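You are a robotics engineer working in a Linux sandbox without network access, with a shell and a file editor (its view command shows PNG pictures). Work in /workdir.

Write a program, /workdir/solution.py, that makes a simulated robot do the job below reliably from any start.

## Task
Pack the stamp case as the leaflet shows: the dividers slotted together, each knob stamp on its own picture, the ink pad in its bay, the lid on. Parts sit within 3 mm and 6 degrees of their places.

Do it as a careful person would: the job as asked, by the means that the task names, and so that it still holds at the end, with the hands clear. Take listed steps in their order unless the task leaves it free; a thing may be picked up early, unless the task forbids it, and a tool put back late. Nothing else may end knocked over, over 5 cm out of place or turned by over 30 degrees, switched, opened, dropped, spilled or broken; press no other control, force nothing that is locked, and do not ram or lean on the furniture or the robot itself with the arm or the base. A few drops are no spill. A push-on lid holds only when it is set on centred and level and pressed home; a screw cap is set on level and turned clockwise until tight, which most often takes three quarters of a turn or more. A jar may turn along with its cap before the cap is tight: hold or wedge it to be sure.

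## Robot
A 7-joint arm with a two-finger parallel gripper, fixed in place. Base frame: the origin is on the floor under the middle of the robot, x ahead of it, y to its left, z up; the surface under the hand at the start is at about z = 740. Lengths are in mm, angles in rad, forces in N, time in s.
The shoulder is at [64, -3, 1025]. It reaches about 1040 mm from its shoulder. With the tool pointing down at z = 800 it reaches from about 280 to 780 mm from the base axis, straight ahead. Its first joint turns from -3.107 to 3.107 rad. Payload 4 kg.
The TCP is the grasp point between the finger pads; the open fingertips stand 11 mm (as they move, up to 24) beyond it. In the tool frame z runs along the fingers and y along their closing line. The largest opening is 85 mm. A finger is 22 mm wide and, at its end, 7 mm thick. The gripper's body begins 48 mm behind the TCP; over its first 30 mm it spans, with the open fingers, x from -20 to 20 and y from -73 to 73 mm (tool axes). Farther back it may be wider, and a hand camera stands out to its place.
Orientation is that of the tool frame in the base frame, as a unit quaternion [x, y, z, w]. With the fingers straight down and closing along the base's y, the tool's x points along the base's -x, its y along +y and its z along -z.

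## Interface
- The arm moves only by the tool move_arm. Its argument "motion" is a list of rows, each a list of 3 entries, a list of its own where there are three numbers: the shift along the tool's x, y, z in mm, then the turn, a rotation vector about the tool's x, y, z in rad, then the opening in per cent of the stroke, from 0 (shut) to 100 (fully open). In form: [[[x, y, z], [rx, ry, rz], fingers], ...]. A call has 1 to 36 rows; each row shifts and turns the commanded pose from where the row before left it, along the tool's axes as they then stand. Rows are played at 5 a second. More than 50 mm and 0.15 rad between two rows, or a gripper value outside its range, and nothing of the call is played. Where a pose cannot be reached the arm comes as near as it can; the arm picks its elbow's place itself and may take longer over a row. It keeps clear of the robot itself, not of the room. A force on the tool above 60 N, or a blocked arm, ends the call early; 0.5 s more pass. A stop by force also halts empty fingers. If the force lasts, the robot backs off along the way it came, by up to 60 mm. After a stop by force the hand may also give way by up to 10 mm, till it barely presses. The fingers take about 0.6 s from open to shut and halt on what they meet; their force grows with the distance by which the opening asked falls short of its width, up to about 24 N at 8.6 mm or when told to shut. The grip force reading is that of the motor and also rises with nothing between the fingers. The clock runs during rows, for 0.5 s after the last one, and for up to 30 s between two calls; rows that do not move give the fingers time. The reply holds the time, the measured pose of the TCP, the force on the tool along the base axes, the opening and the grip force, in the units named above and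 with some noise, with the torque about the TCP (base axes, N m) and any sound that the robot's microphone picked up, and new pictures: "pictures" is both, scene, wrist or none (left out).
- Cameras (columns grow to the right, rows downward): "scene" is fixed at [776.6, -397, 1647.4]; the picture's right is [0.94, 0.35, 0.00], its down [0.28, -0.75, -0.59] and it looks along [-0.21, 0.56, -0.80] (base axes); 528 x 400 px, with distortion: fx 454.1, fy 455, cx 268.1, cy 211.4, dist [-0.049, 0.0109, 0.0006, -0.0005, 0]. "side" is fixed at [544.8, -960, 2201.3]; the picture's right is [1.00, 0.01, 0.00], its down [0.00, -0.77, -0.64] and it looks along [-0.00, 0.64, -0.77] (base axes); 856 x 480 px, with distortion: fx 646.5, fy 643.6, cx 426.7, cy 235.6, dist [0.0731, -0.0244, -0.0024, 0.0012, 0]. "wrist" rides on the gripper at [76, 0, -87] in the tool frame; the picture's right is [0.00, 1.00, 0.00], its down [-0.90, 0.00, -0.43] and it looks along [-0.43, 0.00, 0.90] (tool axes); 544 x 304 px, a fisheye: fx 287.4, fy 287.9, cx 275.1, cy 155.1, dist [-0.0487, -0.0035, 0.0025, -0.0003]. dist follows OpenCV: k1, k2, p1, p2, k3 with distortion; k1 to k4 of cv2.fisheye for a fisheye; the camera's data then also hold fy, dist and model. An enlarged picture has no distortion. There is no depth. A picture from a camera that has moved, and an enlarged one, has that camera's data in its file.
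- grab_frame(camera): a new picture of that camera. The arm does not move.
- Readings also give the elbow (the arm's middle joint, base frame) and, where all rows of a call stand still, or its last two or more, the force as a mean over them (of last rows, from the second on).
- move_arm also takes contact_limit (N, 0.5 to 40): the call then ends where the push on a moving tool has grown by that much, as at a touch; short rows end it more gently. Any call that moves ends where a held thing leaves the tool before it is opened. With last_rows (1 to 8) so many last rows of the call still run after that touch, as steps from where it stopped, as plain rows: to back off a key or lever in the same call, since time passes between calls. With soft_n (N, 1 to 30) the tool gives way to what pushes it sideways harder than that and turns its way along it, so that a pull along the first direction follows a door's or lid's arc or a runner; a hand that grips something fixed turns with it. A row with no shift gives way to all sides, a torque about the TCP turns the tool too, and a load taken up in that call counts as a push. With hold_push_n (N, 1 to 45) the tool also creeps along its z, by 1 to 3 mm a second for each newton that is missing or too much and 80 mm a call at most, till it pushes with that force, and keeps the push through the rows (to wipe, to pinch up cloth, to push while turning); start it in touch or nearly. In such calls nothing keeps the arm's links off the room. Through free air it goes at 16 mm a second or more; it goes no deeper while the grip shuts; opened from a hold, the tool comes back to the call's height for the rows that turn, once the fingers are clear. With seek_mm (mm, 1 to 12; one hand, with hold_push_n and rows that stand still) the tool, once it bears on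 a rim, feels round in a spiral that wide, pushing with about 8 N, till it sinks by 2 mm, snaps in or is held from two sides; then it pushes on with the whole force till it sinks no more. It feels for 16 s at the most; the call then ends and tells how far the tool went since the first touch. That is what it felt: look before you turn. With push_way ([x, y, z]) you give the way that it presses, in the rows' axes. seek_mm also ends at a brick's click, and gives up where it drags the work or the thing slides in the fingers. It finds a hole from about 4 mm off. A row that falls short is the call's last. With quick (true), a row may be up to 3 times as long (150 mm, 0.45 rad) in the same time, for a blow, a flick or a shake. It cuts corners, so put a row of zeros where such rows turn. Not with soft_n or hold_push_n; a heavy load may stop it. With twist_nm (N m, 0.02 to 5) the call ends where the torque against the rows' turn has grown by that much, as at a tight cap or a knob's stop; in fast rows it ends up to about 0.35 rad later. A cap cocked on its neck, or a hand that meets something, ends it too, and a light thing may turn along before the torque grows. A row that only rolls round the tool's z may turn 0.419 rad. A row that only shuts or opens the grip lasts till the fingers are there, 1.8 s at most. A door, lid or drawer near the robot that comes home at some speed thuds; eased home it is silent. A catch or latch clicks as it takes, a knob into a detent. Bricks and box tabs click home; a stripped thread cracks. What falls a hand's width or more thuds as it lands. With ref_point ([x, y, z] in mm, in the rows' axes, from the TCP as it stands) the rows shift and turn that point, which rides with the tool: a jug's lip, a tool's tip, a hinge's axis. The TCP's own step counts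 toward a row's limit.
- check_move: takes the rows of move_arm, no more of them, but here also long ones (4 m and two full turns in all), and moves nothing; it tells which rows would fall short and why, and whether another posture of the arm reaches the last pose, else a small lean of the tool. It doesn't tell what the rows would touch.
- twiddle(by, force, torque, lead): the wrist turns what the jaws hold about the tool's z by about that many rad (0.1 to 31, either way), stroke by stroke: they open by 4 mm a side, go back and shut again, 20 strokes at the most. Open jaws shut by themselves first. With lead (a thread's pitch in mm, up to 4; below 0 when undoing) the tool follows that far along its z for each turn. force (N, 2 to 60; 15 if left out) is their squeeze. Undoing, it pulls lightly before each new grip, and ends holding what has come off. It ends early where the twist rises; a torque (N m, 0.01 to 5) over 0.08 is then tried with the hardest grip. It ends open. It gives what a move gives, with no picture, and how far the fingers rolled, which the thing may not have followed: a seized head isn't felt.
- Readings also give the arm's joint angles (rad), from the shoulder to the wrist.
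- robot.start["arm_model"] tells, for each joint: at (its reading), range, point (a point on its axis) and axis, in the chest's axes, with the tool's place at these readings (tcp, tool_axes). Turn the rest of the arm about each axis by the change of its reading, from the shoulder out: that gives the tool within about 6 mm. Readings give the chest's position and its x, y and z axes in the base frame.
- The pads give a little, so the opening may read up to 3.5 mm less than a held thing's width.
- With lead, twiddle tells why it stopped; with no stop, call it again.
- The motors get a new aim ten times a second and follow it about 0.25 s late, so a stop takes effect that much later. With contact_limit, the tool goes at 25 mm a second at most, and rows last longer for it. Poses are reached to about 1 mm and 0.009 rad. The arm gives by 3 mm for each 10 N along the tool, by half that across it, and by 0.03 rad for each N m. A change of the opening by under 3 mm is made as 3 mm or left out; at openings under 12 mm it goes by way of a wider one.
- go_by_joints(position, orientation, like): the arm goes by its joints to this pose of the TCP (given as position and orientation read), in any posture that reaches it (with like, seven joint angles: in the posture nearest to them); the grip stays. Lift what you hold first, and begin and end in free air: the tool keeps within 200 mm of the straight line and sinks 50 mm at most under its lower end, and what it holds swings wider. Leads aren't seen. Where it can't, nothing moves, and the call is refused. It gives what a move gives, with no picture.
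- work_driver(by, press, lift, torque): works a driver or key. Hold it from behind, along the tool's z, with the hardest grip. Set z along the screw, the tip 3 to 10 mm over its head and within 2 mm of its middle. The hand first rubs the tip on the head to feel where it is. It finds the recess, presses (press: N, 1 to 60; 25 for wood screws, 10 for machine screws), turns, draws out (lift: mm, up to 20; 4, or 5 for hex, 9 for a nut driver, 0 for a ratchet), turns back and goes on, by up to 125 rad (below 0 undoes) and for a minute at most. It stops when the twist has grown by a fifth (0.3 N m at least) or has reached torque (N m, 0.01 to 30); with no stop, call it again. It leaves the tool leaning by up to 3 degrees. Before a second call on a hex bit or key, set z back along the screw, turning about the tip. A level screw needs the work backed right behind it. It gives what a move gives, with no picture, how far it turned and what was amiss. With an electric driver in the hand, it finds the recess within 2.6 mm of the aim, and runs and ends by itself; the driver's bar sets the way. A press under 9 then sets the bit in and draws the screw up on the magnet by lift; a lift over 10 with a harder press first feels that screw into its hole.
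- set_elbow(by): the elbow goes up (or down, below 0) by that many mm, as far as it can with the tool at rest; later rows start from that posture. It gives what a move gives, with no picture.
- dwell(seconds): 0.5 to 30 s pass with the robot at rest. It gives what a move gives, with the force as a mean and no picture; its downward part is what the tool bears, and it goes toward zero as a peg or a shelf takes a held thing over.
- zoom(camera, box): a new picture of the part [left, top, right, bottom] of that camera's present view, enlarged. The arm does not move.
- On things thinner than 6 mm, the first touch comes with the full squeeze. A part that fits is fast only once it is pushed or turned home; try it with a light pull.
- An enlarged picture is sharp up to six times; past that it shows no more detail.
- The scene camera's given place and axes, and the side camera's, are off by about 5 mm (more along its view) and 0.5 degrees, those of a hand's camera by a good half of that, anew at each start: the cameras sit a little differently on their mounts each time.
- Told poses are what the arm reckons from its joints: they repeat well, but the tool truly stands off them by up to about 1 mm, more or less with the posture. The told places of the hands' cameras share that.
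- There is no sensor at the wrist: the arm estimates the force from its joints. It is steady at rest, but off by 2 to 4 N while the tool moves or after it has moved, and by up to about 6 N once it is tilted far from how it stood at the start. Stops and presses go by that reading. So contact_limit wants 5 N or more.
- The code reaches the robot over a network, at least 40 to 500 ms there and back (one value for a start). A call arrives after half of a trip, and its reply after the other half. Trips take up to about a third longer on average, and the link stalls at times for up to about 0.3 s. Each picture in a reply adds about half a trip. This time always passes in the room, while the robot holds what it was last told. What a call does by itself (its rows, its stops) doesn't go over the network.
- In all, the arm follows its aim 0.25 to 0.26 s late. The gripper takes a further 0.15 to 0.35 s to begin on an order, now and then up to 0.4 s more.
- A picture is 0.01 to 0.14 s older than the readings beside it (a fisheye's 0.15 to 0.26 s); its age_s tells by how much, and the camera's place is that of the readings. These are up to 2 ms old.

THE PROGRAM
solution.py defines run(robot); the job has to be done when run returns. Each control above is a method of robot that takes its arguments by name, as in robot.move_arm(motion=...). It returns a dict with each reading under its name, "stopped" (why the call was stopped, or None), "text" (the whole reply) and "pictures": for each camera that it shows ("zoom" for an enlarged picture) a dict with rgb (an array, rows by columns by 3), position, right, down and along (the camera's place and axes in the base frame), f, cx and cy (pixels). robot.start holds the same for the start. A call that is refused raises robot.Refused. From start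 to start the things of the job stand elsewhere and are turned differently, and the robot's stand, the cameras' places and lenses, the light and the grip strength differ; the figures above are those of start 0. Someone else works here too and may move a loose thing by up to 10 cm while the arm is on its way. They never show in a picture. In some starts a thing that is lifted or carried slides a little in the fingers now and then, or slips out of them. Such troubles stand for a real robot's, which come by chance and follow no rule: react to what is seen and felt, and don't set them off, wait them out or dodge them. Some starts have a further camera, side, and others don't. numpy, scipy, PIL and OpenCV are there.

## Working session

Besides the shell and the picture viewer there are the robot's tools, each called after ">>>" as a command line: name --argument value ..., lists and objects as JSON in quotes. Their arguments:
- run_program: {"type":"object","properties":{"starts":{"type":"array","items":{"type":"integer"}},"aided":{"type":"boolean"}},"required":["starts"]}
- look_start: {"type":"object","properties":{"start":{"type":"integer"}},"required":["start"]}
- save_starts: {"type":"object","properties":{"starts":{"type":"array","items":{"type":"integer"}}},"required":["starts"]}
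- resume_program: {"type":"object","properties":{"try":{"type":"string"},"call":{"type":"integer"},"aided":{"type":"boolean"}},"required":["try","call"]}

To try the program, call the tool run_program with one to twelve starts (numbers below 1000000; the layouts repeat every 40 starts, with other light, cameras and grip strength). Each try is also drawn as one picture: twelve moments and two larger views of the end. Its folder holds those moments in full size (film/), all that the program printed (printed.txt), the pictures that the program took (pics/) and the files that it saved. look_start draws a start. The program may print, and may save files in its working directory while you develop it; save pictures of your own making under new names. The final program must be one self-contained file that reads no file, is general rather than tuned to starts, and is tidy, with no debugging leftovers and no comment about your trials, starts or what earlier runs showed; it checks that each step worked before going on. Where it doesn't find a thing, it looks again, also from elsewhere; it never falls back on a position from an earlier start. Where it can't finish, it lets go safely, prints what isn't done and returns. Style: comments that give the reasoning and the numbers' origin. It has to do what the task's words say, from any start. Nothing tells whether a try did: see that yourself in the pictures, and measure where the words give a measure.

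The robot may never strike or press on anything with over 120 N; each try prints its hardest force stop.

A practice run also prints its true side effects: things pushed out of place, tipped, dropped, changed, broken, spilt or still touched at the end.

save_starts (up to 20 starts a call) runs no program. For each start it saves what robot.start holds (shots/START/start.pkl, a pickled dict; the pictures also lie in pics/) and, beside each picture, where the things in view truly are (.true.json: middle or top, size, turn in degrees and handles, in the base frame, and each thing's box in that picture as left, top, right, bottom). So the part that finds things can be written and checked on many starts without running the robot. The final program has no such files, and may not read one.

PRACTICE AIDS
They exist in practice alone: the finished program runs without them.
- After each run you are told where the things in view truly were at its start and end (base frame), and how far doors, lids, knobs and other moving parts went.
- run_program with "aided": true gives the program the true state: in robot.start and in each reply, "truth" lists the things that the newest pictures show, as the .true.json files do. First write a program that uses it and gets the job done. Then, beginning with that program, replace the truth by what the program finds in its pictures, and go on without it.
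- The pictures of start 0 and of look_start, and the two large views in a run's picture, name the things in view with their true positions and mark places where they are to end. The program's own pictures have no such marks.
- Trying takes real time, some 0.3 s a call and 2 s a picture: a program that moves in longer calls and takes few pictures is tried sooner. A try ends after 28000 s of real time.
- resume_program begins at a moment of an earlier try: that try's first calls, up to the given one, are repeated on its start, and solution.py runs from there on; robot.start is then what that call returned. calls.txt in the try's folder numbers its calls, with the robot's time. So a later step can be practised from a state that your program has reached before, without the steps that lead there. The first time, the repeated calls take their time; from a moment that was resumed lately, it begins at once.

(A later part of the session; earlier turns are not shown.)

```bash
cd /workdir && wc -l src/* && cat src/1_parts.py
```

```text
  221 src/1_parts.py
  514 src/2_vision.py
  199 src/3_arm.py
  249 src/4_kinds.py
  376 src/5_job.py
 1559 total
"""Packs the stamp case in the leaflet's order: long dividers, short dividers, the blue,
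green and red stamps, the ink pad, the lid.

Everything is located with the hand camera, by fitting the parts' edges to enlarged pictures.
Each part is looked at before it is gripped, while it is held and after it is let go.

Lengths are in mm and angles in rad. A pose is a 4 x 4 matrix; a part's own frame has its
origin in the middle of its foot, x along its length and z up. The parts' sizes were
triangulated from hand-camera pictures; the robot's figures are from its description.
"""
import functools
import itertools

import cv2
import numpy as np
from scipy import ndimage
from scipy.optimize import least_squares
from scipy.spatial.transform import Rotation

UP = np.array([0.0, 0.0, 1.0])


# ---------------------------------------------------------------------------- poses

def frame(axes, origin):
    pose = np.eye(4)
    pose[:3, :3], pose[:3, 3] = axes, origin
    return pose


def shift(x=0.0, y=0.0, z=0.0):
    return frame(np.eye(3), (x, y, z))


def turn(x=0.0, y=0.0, z=0.0):
    return frame(cv2.Rodrigues(np.array([x, y, z], float))[0], 0.0)


def nudge(six):
    """The pose made of a shift and a rotation vector."""
    return shift(*six[:3]) @ turn(*six[3:])


def inverse(pose):
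    return frame(pose[:3, :3].T, -pose[:3, :3].T @ pose[:3, 3])


def between(a, b):
    """The shift and rotation vector that lead from a to b, along a's axes."""
    step = inverse(a) @ b
    return np.r_[step[:3, 3], Rotation.from_matrix(step[:3, :3]).as_rotvec()]


def carry(pose, points):
    return np.asarray(points, float) @ pose[:3, :3].T + pose[:3, 3]


def norm(v):
    return np.linalg.norm(v, axis=-1)


def unit(v):
    return v / (norm(v)[..., None] + 1e-12)


def wrap(angle):
    return (angle + np.pi) % (2 * np.pi) - np.pi


def swing(a, b):
    """The rotation vector of the shortest turn from direction a to direction b."""
    axis = np.cross(a, b)
    return unit(axis) * np.arctan2(norm(axis), np.dot(a, b))


def tilt_of(pose):
    return np.arccos(np.clip(pose[2, 2], -1, 1))


def yaw_of(pose):
    return np.arctan2(pose[1, 0], pose[0, 0])


def apart(a, b):
    return norm(a[:3, 3] - b[:3, 3])


def raised(pose, by):
    return shift(z=by) @ pose


def upright(pose):
    return shift(*pose[:3, 3]) @ turn(z=yaw_of(pose))


HALF_TURN = turn(z=np.pi)


# ---------------------------------------------------------------------------- the kit

class Shape:
    """What a camera sees of a part: points on its edges, and boxes that block the view.

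    A row of `edges` is a point, the edge's direction there, and 1 if the edge is known to be
    brighter on its left (seen from above), else 0. A solid is (low corner, high corner).
    """

    def __init__(self, edges, solids=()):
        self.edges = np.vstack(edges)
        self.solids = list(solids)
        self.points = self.edges[:, :3]


def line(a, b, step=4.0, bright=0):
    a, b = np.array(a, float), np.array(b, float)
    count = max(2, int(norm(b - a) / step))
    points = a + (b - a) * ((np.arange(count) + 1) / (count + 1))[:, None]
    return np.c_[points, np.tile(np.r_[unit(b - a), bright], (count, 1))]


def rectangle(half_x, half_y, z, x=0.0, y=0.0, step=4.0, bright=0):
    corners = [(x + i * half_x, y + j * half_y, z)
               for i, j in ((-1, -1), (1, -1), (1, 1), (-1, 1), (-1, -1))]
    return np.vstack([line(a, b, step, bright) for a, b in zip(corners, corners[1:])])


def circle(radius, z, count=72, bright=0):
    angle = np.arange(count) * 2 * np.pi / count
    c, s, one = np.cos(angle), np.sin(angle), np.ones(count)
    return np.c_[radius * c, radius * s, z * one, -s, c, 0 * one, bright * one]


def block(half_x, half_y, low, high, x=0.0, y=0.0):
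    return np.array([[x - half_x, y - half_y, low], [x + half_x, y + half_y, high]])


# The case: x points to the pad's bay, y to the blue row. The lid goes over a lip and rests on
# a ledge. The picture card lies on the floor, under a grid of 4 x 3 cells.
CASE_HALF = (131.7, 81.75)
LIP_HALF = (125.4, 75.3)
CARD_Z, LEDGE_Z, LID_Z, RIM_Z = 5.0, 22.0, 22.5, 31.0
GRID_X, PITCH = -26.95, 46.0
BAY_X, BAY_Z = 92.35, 22.0
CELLS = np.array([(GRID_X + PITCH * (column - 1.5), PITCH * (1 - row), CARD_Z)
                  for row in range(3) for column in range(4)])
CELL_NAMES = ("sun cloud raindrop lightning clover apple spruce blossom "
              "note diamond crown arrow").split()
CELL_CHANNEL = [2] * 4 + [1] * 4 + [0] * 4      # a blue, a green and a red row, as RGB indices
# Where the centre of area of each printed picture lies, from the middle of its cell.
INK_CENTRES = CELLS + np.array([
    (0.0, 0.0, 0), (-0.1, -0.4, 0), (0.0, -1.6, 0), (0.0, 0.1, 0),
    (0.0, 0.6, 0), (0.1, -2.2, 0), (0.0, -0.7, 0), (0.0, 0.0, 0),
    (-0.7, -1.4, 0), (0.0, 0.0, 0), (0.0, -1.1, 0), (0.7, 0.0, 0)])
CASE = Shape(
    [rectangle(*LIP_HALF, RIM_Z), rectangle(*CASE_HALF, LEDGE_Z), rectangle(*CASE_HALF, 0),
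     rectangle(90.65, 67.55, 29.5, x=GRID_X), rectangle(22.75, 70.5, RIM_Z, x=BAY_X)],
    [block(*CASE_HALF, 0, CARD_Z - 1), block(2.4, 75, 0, RIM_Z, x=67.2),
     block(3.3, 75, 0, RIM_Z, x=-122.1), block(5.1, 75, 0, RIM_Z, x=120.25)]
    + [solid for side in (-1, 1) for solid in (
        block(125.4, 2.4, 0, RIM_Z, y=side * 72.9), block(92, 2, 0, 29.5, GRID_X, side * 69.75),
        block(131, 4, 0, LEDGE_Z, y=side * 77.7), block(4, 81, 0, LEDGE_Z, x=side * 127.7))])

# The dividers. The long ones have three flared slots in the top edge.
LONG, SHORT, DIVIDER_HEIGHT, DIVIDER_THICK, CHAMFER = 186.0, 140.0, 26.0, 2.5, 2.0


def divider_top(length, z=DIVIDER_HEIGHT, y=0.0, step=2.0):
    """The outline of a divider's top edge, with the short cross edges sampled densely."""
    cuts = [x + side * 2.8 for x in (-PITCH, 0, PITCH) for side in (-1, 1) if length == LONG]
    ends, half = [-length / 2] + cuts + [length / 2], DIVIDER_THICK / 2
    edges = []
    for a, b in zip(ends[::2], ends[1::2]):
        edges += [line((a, y + s, z), (b, y + s, z), step) for s in (-half, half)]
        edges += [line((x, y - half / 2, z), (x, y + half / 2, z), step / 8) for x in (a, b)]
    return np.vstack(edges)


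def divider_shape(length):
    x, half = length / 2, DIVIDER_THICK / 2
    faces = [line((-x, y, 0), (x, y, 0)) for y in (-half, half)]
    faces += [line((end, y, 0), (end, y, DIVIDER_HEIGHT)) for end in (-x, x) for y in (-half, half)]
    faces += [line((end, -half / 2, CHAMFER), (end, half / 2, CHAMFER), 0.25) for end in (-x, x)]
    return Shape([divider_top(length)] + faces, [block(x, half + 0.09, 0, DIVIDER_HEIGHT)])


# They come standing 33 mm apart in a rack, in the slots of two rails.
RACK_SLOTS = [(LONG, 66.0), (LONG, 33.0), (SHORT, 0.0), (SHORT, -33.0), (SHORT, -66.0)]
RACK_FLOOR, RAIL_Z, RACK_TOP = 4.0, 12.0, 30.0


def rack_shape(slots):
    """The rack with dividers in these slots."""
    cuts = np.sort([-75.7, 75.7] + [y + side * 1.8 for _, y in RACK_SLOTS for side in (-1, 1)])
    rails = [(7.0, (b - a) / 2, x, (a + b) / 2) for a, b in cuts.reshape(-1, 2) for x in (-48, 48)]
    return Shape([rectangle(hx, hy, RAIL_Z, x, y) for hx, hy, x, y in rails]
                 + [divider_top(length, RACK_TOP, y, 4.0) for length, y in slots],
                 [block(55, 75.7, 0, RACK_FLOOR)]
                 + [block(hx, hy, 0, RAIL_Z, x, y) for hx, hy, x, y in rails]
                 + [block(length / 2, DIVIDER_THICK / 2, RACK_FLOOR, RACK_TOP, y=y)
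                    for length, y in slots])


# A stamp: a wooden foot, a neck, and a head with the picture on a white disc.
STAMP_HEIGHT, FOOT_RADIUS, HEAD_RADIUS, DISC_RADIUS = 51.0, 20.0, 12.2, 11.0
DISC = Shape([circle(DISC_RADIUS, STAMP_HEIGHT, bright=1)])
FOOT = Shape([circle(FOOT_RADIUS, 4)])

# The ink pad: a black box with a white label and five inks; x points to the red one.
PAD_HALF, PAD_HEIGHT, INK_PITCH = (68.5, 21.0), 23.0, 23.5
PAD = Shape([rectangle(62, 17, PAD_HEIGHT, step=2.0, bright=1)]
            + [rectangle(11.0, 13.6, PAD_HEIGHT, x=k * INK_PITCH) for k in range(-2, 3)])

# The lid: a shallow box, open below, with a bar for a handle.
LID_HEIGHT, HANDLE_HALF, HANDLE_TOP = 40.0, (35.0, 6.9), 58.6
LID = Shape([rectangle(*CASE_HALF, LID_HEIGHT), rectangle(*CASE_HALF, 0),
             rectangle(*HANDLE_HALF, HANDLE_TOP), rectangle(*HANDLE_HALF, LID_HEIGHT)],
            [block(*CASE_HALF, 0, LID_HEIGHT), block(*HANDLE_HALF, LID_HEIGHT, HANDLE_TOP)])

TABLE_Z, MAT_Z = 740.0, 747.0     # the things stand on a cutting mat
```

```bash
cd /workdir && cat src/2_vision.py
```

```text
# ---------------------------------------------------------------------------- pictures

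def fingertip(opening):
    """How far the fingertips stand beyond the TCP: the fingers swing forward as they shut."""
    return 22.0 - 11.0 * (opening / 85.0) ** 2.5


def gripper_solids(opening):
    """Pads, finger backs, links and body as boxes in the tool frame."""
    tip, gap = fingertip(opening), opening / 2
    solids = [block(20, 40, -80, -48), block(40, 40, -150, -70)]
    for side in (-1, 1):
        solids += [block(12, 4, tip - 40, tip + 1, y=side * (gap + 3.7)),
                   block(8, 7, tip - 60, tip - 3, y=side * (gap + 7)),
                   block(18, 23, -60, tip - 42, y=side * (0.8 * gap + 25))]
    return solids


def hidden(points, eye, solids):
    """Which points have one of the boxes between them and the eye (all in one frame)."""
    blocked = np.zeros(len(points), bool)
    way = eye - points + 1e-9
    for low, high in solids:
        # Boxes are shrunk a little, so that they don't hide their own edges.
        a, b = (low + 0.1 - points) / way, (high - 0.1 - points) / way
        enter, leave = np.minimum(a, b).max(1), np.maximum(a, b).min(1)
        blocked |= (enter < leave) & (leave > 0) & (enter < 1)
    return blocked


def camera_pose(picture):
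    axes = np.column_stack([picture[key] for key in ("right", "down", "along")])
    return frame(Rotation.from_matrix(axes).as_matrix(), picture["position"])


class View:
    """An enlarged (so undistorted) picture, with the hand's place when it was taken."""

    def __init__(self, picture, mount, tool, opening):
        self.rgb = np.asarray(picture["rgb"], np.float32)
        self.size = np.array(self.rgb.shape[1::-1])
        self.f = picture["f"]
        self.centre = np.array([picture["cx"], picture["cy"]])
        self.told = camera_pose(picture)
        self.tool = tool
        self.screens = [(tool, gripper_solids(opening))]
        self.remount(mount)

    def remount(self, mount):
        """Corrects the camera's told place by the error of its mount."""
        self.pose = self.told @ mount
        self.eye = self.pose[:3, 3]

    def project(self, points):
        local = (points - self.eye) @ self.pose[:3, :3]
        return self.centre + self.f * local[..., :2] / np.maximum(local[..., 2:], 1.0)

    def rays(self, pixels):
        flat = (np.asarray(pixels, float) - self.centre) / self.f
        return unit(np.concatenate([flat, np.ones_like(flat[..., :1])], -1) @ self.pose[:3, :3].T)

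    def on_level(self, pixels, z):
        rays = self.rays(pixels)
        return self.eye + rays * (z - self.eye[2]) / np.minimum(rays[..., 2:], -0.05)

    def sample(self, pixels):
        pixels = np.asarray(pixels, np.float32)
        return cv2.remap(self.rgb, pixels[..., 0], pixels[..., 1], cv2.INTER_LINEAR,
                         borderMode=cv2.BORDER_REPLICATE)

    def colours(self, points):
        return self.sample(self.project(points)[None])[0]

    def sees(self, points):
        """Which points are in the picture, and not behind the gripper or what it holds."""
        pixels = self.project(points)
        seen = ((pixels > 3) & (pixels < self.size - 4)).all(1)
        for pose, solids in self.screens:
            seen &= ~hidden(carry(inverse(pose), points), carry(inverse(pose), self.eye), solids)
        return seen

    def flat(self, pose, half, step):
        """The xy plane of a pose, seen square on: columns run along x and rows along y."""
        count = int(round(half / step))
        plane = (inverse(self.pose) @ pose @ shift(-count * step, -count * step))[:3, [0, 1, 3]]
        lens = np.array([[self.f, 0, self.centre[0]], [0, self.f, self.centre[1]], [0, 0, 1]])
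        return cv2.warpPerspective(
            self.rgb, lens @ plane @ np.diag([step, step, 1.0]), (2 * count + 1,) * 2,
            flags=cv2.INTER_LINEAR | cv2.WARP_INVERSE_MAP)


# ---------------------------------------------------------------------------- edge fitting

EDGE_FLOOR = 0.025      # least change of colour per pixel, as a share of brightness: above grain


class EdgeScan:
    """How strongly the picture changes across each visible edge point of a shape."""

    def __init__(self, view, shape, pose, reach):
        seen = view.sees(carry(pose, shape.points))
        seen &= ~hidden(shape.points, carry(inverse(pose), view.eye), shape.solids)
        self.index = np.flatnonzero(seen)
        if not seen.any():
            return
        local, way, bright = np.split(shape.edges[seen], [3, 6], axis=1)
        pixels = view.project(carry(pose, local))
        along = unit(view.project(carry(pose, local + 0.1 * way)) - pixels)
        left = along[:, ::-1] * [1, -1]
        # Pixels by which each point moves across its edge for each of the pose's six changes.
        self.slope = np.column_stack([
            ((view.project(carry(pose @ nudge(change), local)) - pixels) * left).sum(1) / 1e-4
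            for change in np.eye(6) * 1e-4])
        self.scale = view.f / np.median(carry(inverse(view.pose) @ pose, local)[:, 2])
        count = int(2 * max(reach * self.scale, 2.0)) + 5
        self.offsets = np.arange(-count, count + 1) * 0.5
        across = pixels[:, None] + self.offsets[:, None] * left[:, None]
        colour = np.mean([view.sample(across + k * along[:, None]) for k in (-1.5, -.5, .5, 1.5)], 0)
        change = 2 * ndimage.gaussian_filter1d(colour, 1.4, axis=1, order=1, mode="nearest")
        self.change = norm(change) * ((bright == 0) | (change.sum(2) > 0))
        self.strength = self.change / (norm(colour) + 40)

    def nearest(self, reach):
        """For each point, the offset in pixels to the likeliest edge; NaN where there is none."""
        before, here, after = self.change[:, :-2], self.change[:, 1:-1], self.change[:, 2:]
        strength, offsets = self.strength[:, 1:-1], self.offsets[1:-1]
        merit = ((here >= before) & (here > after) & (strength > EDGE_FLOOR)) * np.sqrt(strength)
        merit = merit * np.exp(-(offsets / max(reach * self.scale, 2.0)) ** 2)
        best = np.arange(len(merit)), merit.argmax(1)
        bend = np.minimum(before[best] - 2 * here[best] + after[best], -1e-6)
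        summit = offsets[best[1]] + 0.25 * (before[best] - after[best]) / bend
        return np.where(merit[best] > 0, summit, np.nan)


def scan_edges(views, shape, pose, reach):
    scans = [EdgeScan(view, shape, pose, reach) for view in views]
    return [scan for scan in scans if len(scan.index)]


def slide_to_edges(views, shape, pose, reach, lengthwise=1.0):
    """Tries all shifts and turns in the shape's plane up to `reach` (along its x, up to the share
    `lengthwise` of that). Parallel edges would trap a fit that only went downhill."""
    steps = np.linspace(-reach, reach, 2 * int(min(reach / 0.5, 12)) + 1)
    lever = max(norm(shape.points[:, :2]).max(), 40.0)
    tries = np.array([(lengthwise * x, y, 0, 0, 0, a / lever)
                      for x in steps for y in steps for a in steps[::2] * 0.7], np.float32)
    merit = -1e-3 * norm(tries)
    for scan in scan_edges(views, shape, pose, 2 * reach):
        worth = ndimage.gaussian_filter1d(np.minimum(scan.strength, 0.1), 0.6 * scan.scale, axis=1)
        for slope, row in zip(scan.slope, worth):
            merit += np.interp(tries @ slope, scan.offsets, row)
    return pose @ nudge(tries[merit.argmax()])


# How far a fit may stray from its first guess: x, y, z and the turns about them.
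LEVEL = np.array([10, 10, 2, 0.002, 0.002, 0.1])
FREE = np.array([10, 10, 10, 0.2, 0.2, 0.2])


def fit(views, shape, guess, freedom=FREE, reach=1.5):
    """Moves a shape until its edges lie on those in the pictures.

    Returns the pose and the share of its visible edge points that have found an edge.
    """
    pose, share = guess, 0.0
    for narrowing in (1.0, 0.7, 0.5, 0.35, 0.35):
        scans = scan_edges(views, shape, pose, reach)
        if sum(len(scan.index) for scan in scans) < 0.15 * len(shape.points):
            return pose, 0.0
        slope = np.vstack([scan.slope for scan in scans])
        offset = np.concatenate([scan.nearest(reach * narrowing) for scan in scans])
        offset = np.nan_to_num(offset, nan=1e3)
        slack = np.concatenate([np.full(len(scan.index), max(0.6, 0.5 * reach * narrowing
                                                             * scan.scale)) for scan in scans])
        step, strayed = np.zeros(6), between(guess, pose)
        for _ in range(6):
            # Points on one edge err together, so about ten of them count as one measurement.
            weight = 0.1 / slack ** 2 / (1 + ((offset - slope @ step) / slack) ** 2 / 2) ** 2
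            step = np.linalg.solve((slope.T * weight) @ slope + np.diag(freedom ** -2.0),
                                   (slope.T * weight) @ offset - strayed / freedom ** 2)
        pose = pose @ nudge(step)
        share = np.mean(np.abs(offset - slope @ step) < 1.5 * slack)
    return pose, share


# ---------------------------------------------------------------------------- searching

def straight_directions(view, z):
    """The commonest directions of straight edges on a level, as yaws within a quarter turn."""
    grey = np.uint8(view.rgb.mean(2))
    lines = cv2.createLineSegmentDetector().detect(grey)[0]
    if lines is None:
        return []
    ends = view.on_level(lines.reshape(-1, 2, 2), z)
    way = (ends[:, 1] - ends[:, 0])[view.sees(ends.mean(1))]
    fourfold, weight = 4 * np.arctan2(way[:, 1], way[:, 0]), np.clip(norm(way) - 15, 0, 150)
    yaws = []
    while len(yaws) < 6 and weight.sum() > 40:
        close = np.abs(wrap(fourfold[:, None] - fourfold)) < 0.1
        group = close[(close @ weight).argmax()]
        yaws.append(np.angle(np.sum((weight * np.exp(1j * fourfold))[group])) / 4)
        weight = weight * ~group
    return yaws


def search_outline(view, shape, foot_z, height):
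    """Rough poses, the best first, at which the shape's edges at that height match the picture."""
    step = 1.5
    edges = shape.edges[np.abs(shape.points[:, 2] - height) < 2]
    corners = view.on_level(view.size * np.array([(0, 0), (1, 0), (0, .7), (1, .7)]), foot_z)
    middle = view.on_level(view.size * [0.5, 0.4], foot_z + height)
    count = int(min(norm(corners - middle).max(), 480) / step)
    cells = np.round(edges[:, :2] / step).astype(int)
    span = np.abs(cells).max(0)
    stencils = np.zeros((2, 2 * span[1] + 1, 2 * span[0] + 1), np.float32)
    np.add.at(stencils, (np.int_(np.abs(edges[:, 3]) > 0.5), *(cells + span).T[::-1]), 1)
    found = []
    for yaw in straight_directions(view, foot_z + height):
        plane = shift(*middle) @ turn(z=yaw)
        image = np.log(cv2.GaussianBlur(view.flat(plane, count * step, step), (0, 0), 0.7) + 20)
        dx, dy = (norm(cv2.Sobel(image, -1, *order)) / 8 for order in ((1, 0), (0, 1)))
        maps = [cv2.blur(cv2.dilate(np.clip((a - 2 * b) / 0.08, 0, 1), np.ones((3, 3))), (3, 3))
                for a, b in ((dx, dy), (dy, dx))]
        for quarter in range(4):
            merit = sum(cv2.filter2D(maps[(k + quarter) % 2], -1,
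                                     np.rot90(stencils[k], -quarter).copy(),
                                     borderType=cv2.BORDER_CONSTANT) for k in (0, 1))
            _, best, _, spot = cv2.minMaxLoc(merit)
            found.append((best / len(edges), plane @ shift(*(np.array(spot) - count) * step, -height)
                          @ turn(z=quarter * np.pi / 2)))
    return sorted(found, key=lambda item: -item[0])


def search(views, shape, height, check=None):
    """Poses, the best first, at which the pictures show the shape standing level on the mat.

    `check(view, pose)` may turn a match down (None) or put it the right way round.
    """
    rough = sorted(((merit, view, pose) for view in views
                    for merit, pose in search_outline(view, shape, MAT_Z, height)[:4]),
                   key=lambda item: -item[0])
    found = []
    for merit, view, pose in rough[:16]:
        pose, share = fit([view], shape, slide_to_edges([view], shape, pose, 3), LEVEL, reach=2.5)
        pose = check(view, pose) if check else pose
        if merit * share > 0.3 and pose is not None:
            found.append((merit * share, pose))
    return distinct(found)


def distinct(found, count=3):
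    """The best few of some (merit, pose) pairs, as poses that differ from one another."""
    poses = []
    for _, pose in sorted(found, key=lambda item: -item[0]):
        if all(norm(between(pose, other) * [1, 1, 1, 40, 40, 40]) > 6 for other in poses):
            poses.append(pose)
    return poses[:count]


def purity(colours):
    """For red, green and blue: the log of that channel over the stronger of the other two."""
    logs = np.log(colours + 6.0)
    return logs - np.maximum(np.roll(logs, 1, -1), np.roll(logs, 2, -1))


def check_pad(view, pose):
    """The pad has blue ink at one end, green beside it and red at the other end."""
    for way_round in (pose, pose @ HALF_TURN):
        inks = carry(way_round, [(k * INK_PITCH, 0, PAD_HEIGHT) for k in (2, -1, -2)])
        if np.diag(purity(view.colours(inks))).min() > 0.1:
            return way_round
    return None


def check_lid(view, pose):
    """The lid is plain reddish wood, darker than its handle; the case has the same outline."""
    spots = carry(pose, [(0, 0, HANDLE_TOP)] + [(x, y, LID_HEIGHT) for x in range(-100, 101, 25)
                                               for y in (-55, -30, 30, 55)])
    seen, colours = view.sees(spots), view.colours(spots)
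    if not seen[0] or seen.sum() < 10:
        return None
    top = colours[seen][1:]
    darker = np.median(top[:, 1]) < 0.9 * colours[0, 1]
    return pose if darker and np.percentile(purity(top)[:, 0], 20) > 0.1 else None


def check_case(view, pose):
    """The card in the case is paler, in blue above all, than the wood of the bay."""
    card = carry(pose, CELLS + [14, 14, 0])
    bay = carry(pose, [(BAY_X, y, BAY_Z) for y in range(-50, 51, 10)])
    blue = [np.median(c[:, 2] / (c[:, 0] + 1)) for c in map(view.colours, (card, bay))]
    return pose if blue[0] > 1.12 * blue[1] else None


# ---------------------------------------------------------------------------- the card

INK_STEP, INK_HALF = 0.15, 15.0     # a printed picture is under 28 mm wide


def card_ink(view, case, cell):
    """Where a cell of the card is printed (a mask), or None if it isn't all in sight."""
    around = CELLS[cell] + circle(13, 0, 12)[:, :3]
    if (not view.sees(carry(case, around)).all()
            or hidden(around, carry(inverse(case), view.eye), CASE.solids).any()):
        return None
    image = cv2.GaussianBlur(view.flat(case @ shift(*CELLS[cell]), INK_HALF, INK_STEP), (0, 0), 1)
    image = image / np.percentile(image, 70, axis=(0, 1))
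    channel = CELL_CHANNEL[cell]
    tint = image[..., channel] - np.delete(image, channel, 2).max(2)
    count, labels, stats, centres = cv2.connectedComponentsWithStats(
        np.uint8(tint > 0.5 * np.percentile(tint, 93)))
    border = np.r_[0, labels[[0, -1]].ravel(), labels[:, [0, -1]].ravel()]
    mask = ~np.isin(labels, border)
    return mask if 0.06 < mask.mean() < 0.5 and tint[mask].mean() > 0.06 else None


def centre_on_card(view, case):
    """Shifts a rough pose of the case by up to 20 mm, until the blue and the green pictures lie in
    their cells. (The red row is left out, since the wood is reddish too.)"""
    ink = cv2.GaussianBlur(np.clip(purity(view.flat(case, 130, 1.0)), 0, 0.3), (0, 0), 4)
    merit = sum(ink[y:y + 41, x:x + 41, channel]
                for (x, y, _), channel in zip(np.int_(INK_CENTRES + 110.5), CELL_CHANNEL[:8]))
    return case @ shift(*np.array(cv2.minMaxLoc(merit)[3]) - 20)


def calibrate(views, case):
    """The error of the camera's mount and the case's pose, from the card seen from many sides.
    Also returns the mean misfit in mm."""
    sightings = []
    for view in views:
        rough = centre_on_card(view, case)
        for cell in range(len(CELLS)):
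            mask = card_ink(view, rough, cell)
            if mask is not None:
                row, column = np.array(ndimage.center_of_mass(mask)) * INK_STEP - INK_HALF
                pixel = view.project(carry(rough, CELLS[cell] + [column, row, 0]))
                sightings.append((view, cell, pixel))

    def misfit(x):
        for view in views:
            view.remount(nudge(x[:6]))
        centres = carry(case @ nudge(x[6:]), INK_CENTRES)
        errors = [(view.project(centres[cell]) - pixel) * norm(centres[cell] - view.eye) / view.f
                  for view, cell, pixel in sightings]
        # The mount is off by some 3 mm and 0.005 rad; a sighting by some 0.3 mm.
        return np.concatenate(errors + [0.3 * x[:3] / 3, 0.3 * x[3:6] / 0.005])

    x = least_squares(misfit, np.zeros(12), loss="soft_l1", f_scale=0.3, x_scale="jac").x
    errors = norm(misfit(x)[:-6].reshape(-1, 2))
    DEV['cal'] = (sightings, misfit(x)[:-6].reshape(-1, 2))  #DEV
    return nudge(x[:6]), case @ nudge(x[6:]), errors.mean() if len(errors) > 50 else np.inf


def outline(coverage, spacing=3.0):
    """Edge points round a printed picture, about its middle, with the paper on their left."""
    edges = []
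    rise = np.dstack([cv2.Sobel(coverage, -1, *order, ksize=5) for order in ((1, 0), (0, 1))]) / 128
    for contour in cv2.findContours(np.uint8(coverage > 0.5), cv2.RETR_LIST,
                                    cv2.CHAIN_APPROX_NONE)[0]:
        for column, row in contour[::int(spacing / INK_STEP), 0]:
            inward = rise[row, column]
            back = (coverage[row, column] - 0.5) * inward / max(inward @ inward, 0.01)
            x, y = (np.array([column, row]) - back) * INK_STEP - INK_HALF
            edges.append([x, y, 0, *unit(np.array([-inward[1], inward[0]])), 0, 1])
    return np.array(edges)


def moved(edges, offset):
    return edges + np.r_[offset, 0, 0, 0, 0]


class Card:
    """The twelve pictures as read from the case's floor, to be matched with the stamps' tops."""

    STAMP_SCALE = 0.735     # a stamp's picture over the card's

    def __init__(self):
        self.outlines, self.spectra, self.white = [], [], np.ones(3)

    def learn(self, views, case):
        self.outlines, self.spectra = [], []
        for cell in range(len(CELLS)):
            masks = [m for m in (card_ink(view, case, cell) for view in views) if m is not None]
            if not masks:
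                raise Failure(f"the card's {CELL_NAMES[cell]} wasn't seen")
            coverage = cv2.GaussianBlur(np.float32(np.mean(masks, 0)), (0, 0), 1.5)
            self.outlines.append(moved(outline(coverage), CELLS[cell]))
            self.spectra.append(self.spectrum(coverage))
        paper = np.vstack([view.colours(carry(case, CELLS[4:7] + [PITCH / 2, 0, 0]))
                           for view in views])
        self.white = np.median(paper / paper.mean(1, keepdims=True), 0)

    @staticmethod
    def spectrum(ink):
        """Rings of the picture, transformed so that one product compares all turns at once."""
        middle = INK_HALF / INK_STEP
        rings = cv2.warpPolar(cv2.GaussianBlur(ink, (0, 0), 1.5), (45, 360), (middle, middle),
                              0.93 * middle, cv2.INTER_LINEAR)
        area = np.arange(45) + 0.5
        rings = (rings - np.average(rings.mean(0), weights=area)) * np.sqrt(area)
        return np.fft.rfft(rings / (np.linalg.norm(rings) + 1e-9), axis=0)

    def match(self, view, stamp):
        """How the stamp's picture correlates with each cell's, at each degree of turn."""
        scale = self.STAMP_SCALE
        image = view.flat(stamp @ shift(z=STAMP_HEIGHT), INK_HALF * scale, INK_STEP * scale)
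        # Glare takes the ink's colour away and shadows fake its darkness, so both count.
        spectrum = 0.6 * self.spectrum(-paleness(image, self.white)) + 0.4 * self.spectrum(-image.min(2))
        return np.array([np.fft.irfft((spectrum * own.conj()).sum(1)) for own in self.spectra])


# ---------------------------------------------------------------------------- the stamps

def spot_stamps(views, white):
    """Standing stamps in distant pictures: (middle of the top, colour channel) for each."""
    z, half = TABLE_Z + STAMP_HEIGHT + 5, 420
    ring = circle(DISC_RADIUS, 0, 24)[:, :2]
    sightings = []
    for view in views:
        plane = shift(*view.on_level(view.size / 2, z))
        image = view.flat(plane, half, 1.0) / np.float32(white)
        pale = np.log(cv2.GaussianBlur(image.min(2), (0, 0), 0.8) + 20)
        dx, dy = cv2.Sobel(pale, -1, 1, 0) / 8, cv2.Sobel(pale, -1, 0, 1) / 8
        merit = np.zeros_like(pale)
        for x, y in ring:       # a white disc gets darker outward all round its rim
            fall = np.clip(-(dx * x + dy * y) / DISC_RADIUS / 0.08, -1, 1)
            merit += np.roll(fall, (-round(y), -round(x)), (0, 1)) / len(ring)
        for row, column in np.argwhere((merit > 0.6) & (merit == ndimage.maximum_filter(merit, 15))):
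            top = carry(plane, [column - half, row - half, 0])
            knob = top + np.vstack([circle(r, depth, 16)[:, :3] for r, depth in
                                    ((2, 0), (5, 0), (11.6, 0), (12, -6), (6, -25))])
            votes = (purity(view.colours(knob) / white) > [0.45, 0.15, 0.2]).sum(0)
            if view.sees(top[None])[0]:
                sightings.append((top, votes))
    stamps = []
    while sightings:
        # Only what truly is at a stamp's height falls on the same spot from two places.
        same = [norm(top - sightings[0][0]) < 9 for top, _ in sightings]
        tops, votes = zip(*itertools.compress(sightings, same))
        if len(tops) > 1 and np.max(votes) > 8:
            stamps.append((np.mean(tops, 0), int(np.sum(votes, 0).argmax())))
        sightings = [item for item, taken in zip(sightings, same) if not taken]
    return stamps


def paleness(image, white):
    """1 for white or grey and near 0 for a strong colour, in light and in shadow alike."""
    image = image / np.float32(white) + 5
    return image.min(-1) / image.max(-1)


def top_of(stamp):
    return carry(stamp, STAMP_HEIGHT * UP)


def find_discs(view):
    """Stamp poses for the white ellipses in a close picture; each could lean either of two ways."""
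    image = cv2.GaussianBlur(view.rgb, (0, 0), 1.2).min(2)
    # Between the fingers a disc is dim, but it is always brighter than the ring round it.
    nearby, brightest = ndimage.maximum_filter(image, 7), np.percentile(image, 99.7)
    found = []
    for mask in ([image > share * nearby for share in (0.7, 0.8, 0.88)]
                 + [image > share * brightest for share in (0.6, 0.4)]):
        for contour in cv2.findContours(np.uint8(mask), cv2.RETR_LIST, cv2.CHAIN_APPROX_NONE)[0]:
            if len(contour) < 60:
                continue
            rays = view.rays(contour[:, 0])
            facing = shift(*view.eye) @ turn(*swing(UP, -unit(rays.mean(0))))
            local = rays @ facing[:3, :3]
            flat = np.float32(-1000 * local[:, :2] / local[:, 2:])
            middle, (narrow, wide), degrees = cv2.fitEllipse(flat)
            axes = turn(z=np.radians(degrees))
            radii = norm((flat - middle) @ axes[:2, :2] / [narrow / 2 + 1e-6, wide / 2 + 1e-6])
            if not radii.std() < 0.025 or narrow <= 0.3 * wide:
                continue
            top = facing @ shift(*np.array([*middle, -1000]) * 2 * DISC_RADIUS / wide) @ axes
            if top[2, 3] > TABLE_Z and all(norm(top[:3, 3] - top_of(other)) > 5 for other in found):
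                found += [top @ turn(y=side * np.arccos(narrow / wide)) @ shift(z=-STAMP_HEIGHT)
                          for side in (-1, 1)]
    return found


def fit_top(view, shape, stamp, freedom=FREE, reach=0.6):
    """Fits a stamp by its disc. It is turned about the disc, so that a tilt doesn't shift it."""
    lowered = Shape([moved(shape.edges, -STAMP_HEIGHT * UP)])
    top, share = fit([view], lowered, stamp @ shift(z=STAMP_HEIGHT), freedom, reach)
    return top @ shift(z=-STAMP_HEIGHT), share


def read_stamps(view, card, expected=None):
    """The stamps whose pictures can be read in a close picture, as {cell: pose}.

    `expected` is a (cell, pose); right there, that stamp's picture may be dim or glaring.
    """
    found, poses = {}, find_discs(view)
    if expected:
        poses += [slide_to_edges([view], DISC, expected[1] @ shift(z=z), 5) for z in (0, -5)]
    for pose in poses:
        for reach in (1.2, 0.5):
            pose, share = fit_top(view, DISC, pose, reach=reach)
        likeness = card.match(view, pose)
        cell, degrees = np.unravel_index(likeness.argmax(), likeness.shape)
        awaited = expected and cell == expected[0] and apart(pose, expected[1]) < 10
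        if share < 0.6 or likeness.max() < (0.35 if awaited else 0.78):
            continue
        # Of the two ways that an ellipse may lean, the right one has the foot's rim under it.
        footed = fit_top(view, FOOT, pose, np.array([.1, .1, .1, .05, .05, .001]), reach=2.0)[1]
        merit, pose = likeness.max() + share + footed, pose @ turn(z=np.radians(degrees))
        if merit > found.get(cell, (0, None))[0]:
            found[cell] = merit, pose
    for cell, (merit, pose) in found.items(): log('      disc', CELL_NAMES[cell], merit, show(pose))  #DEV
    return {cell: pose for cell, (_, pose) in found.items()}
```

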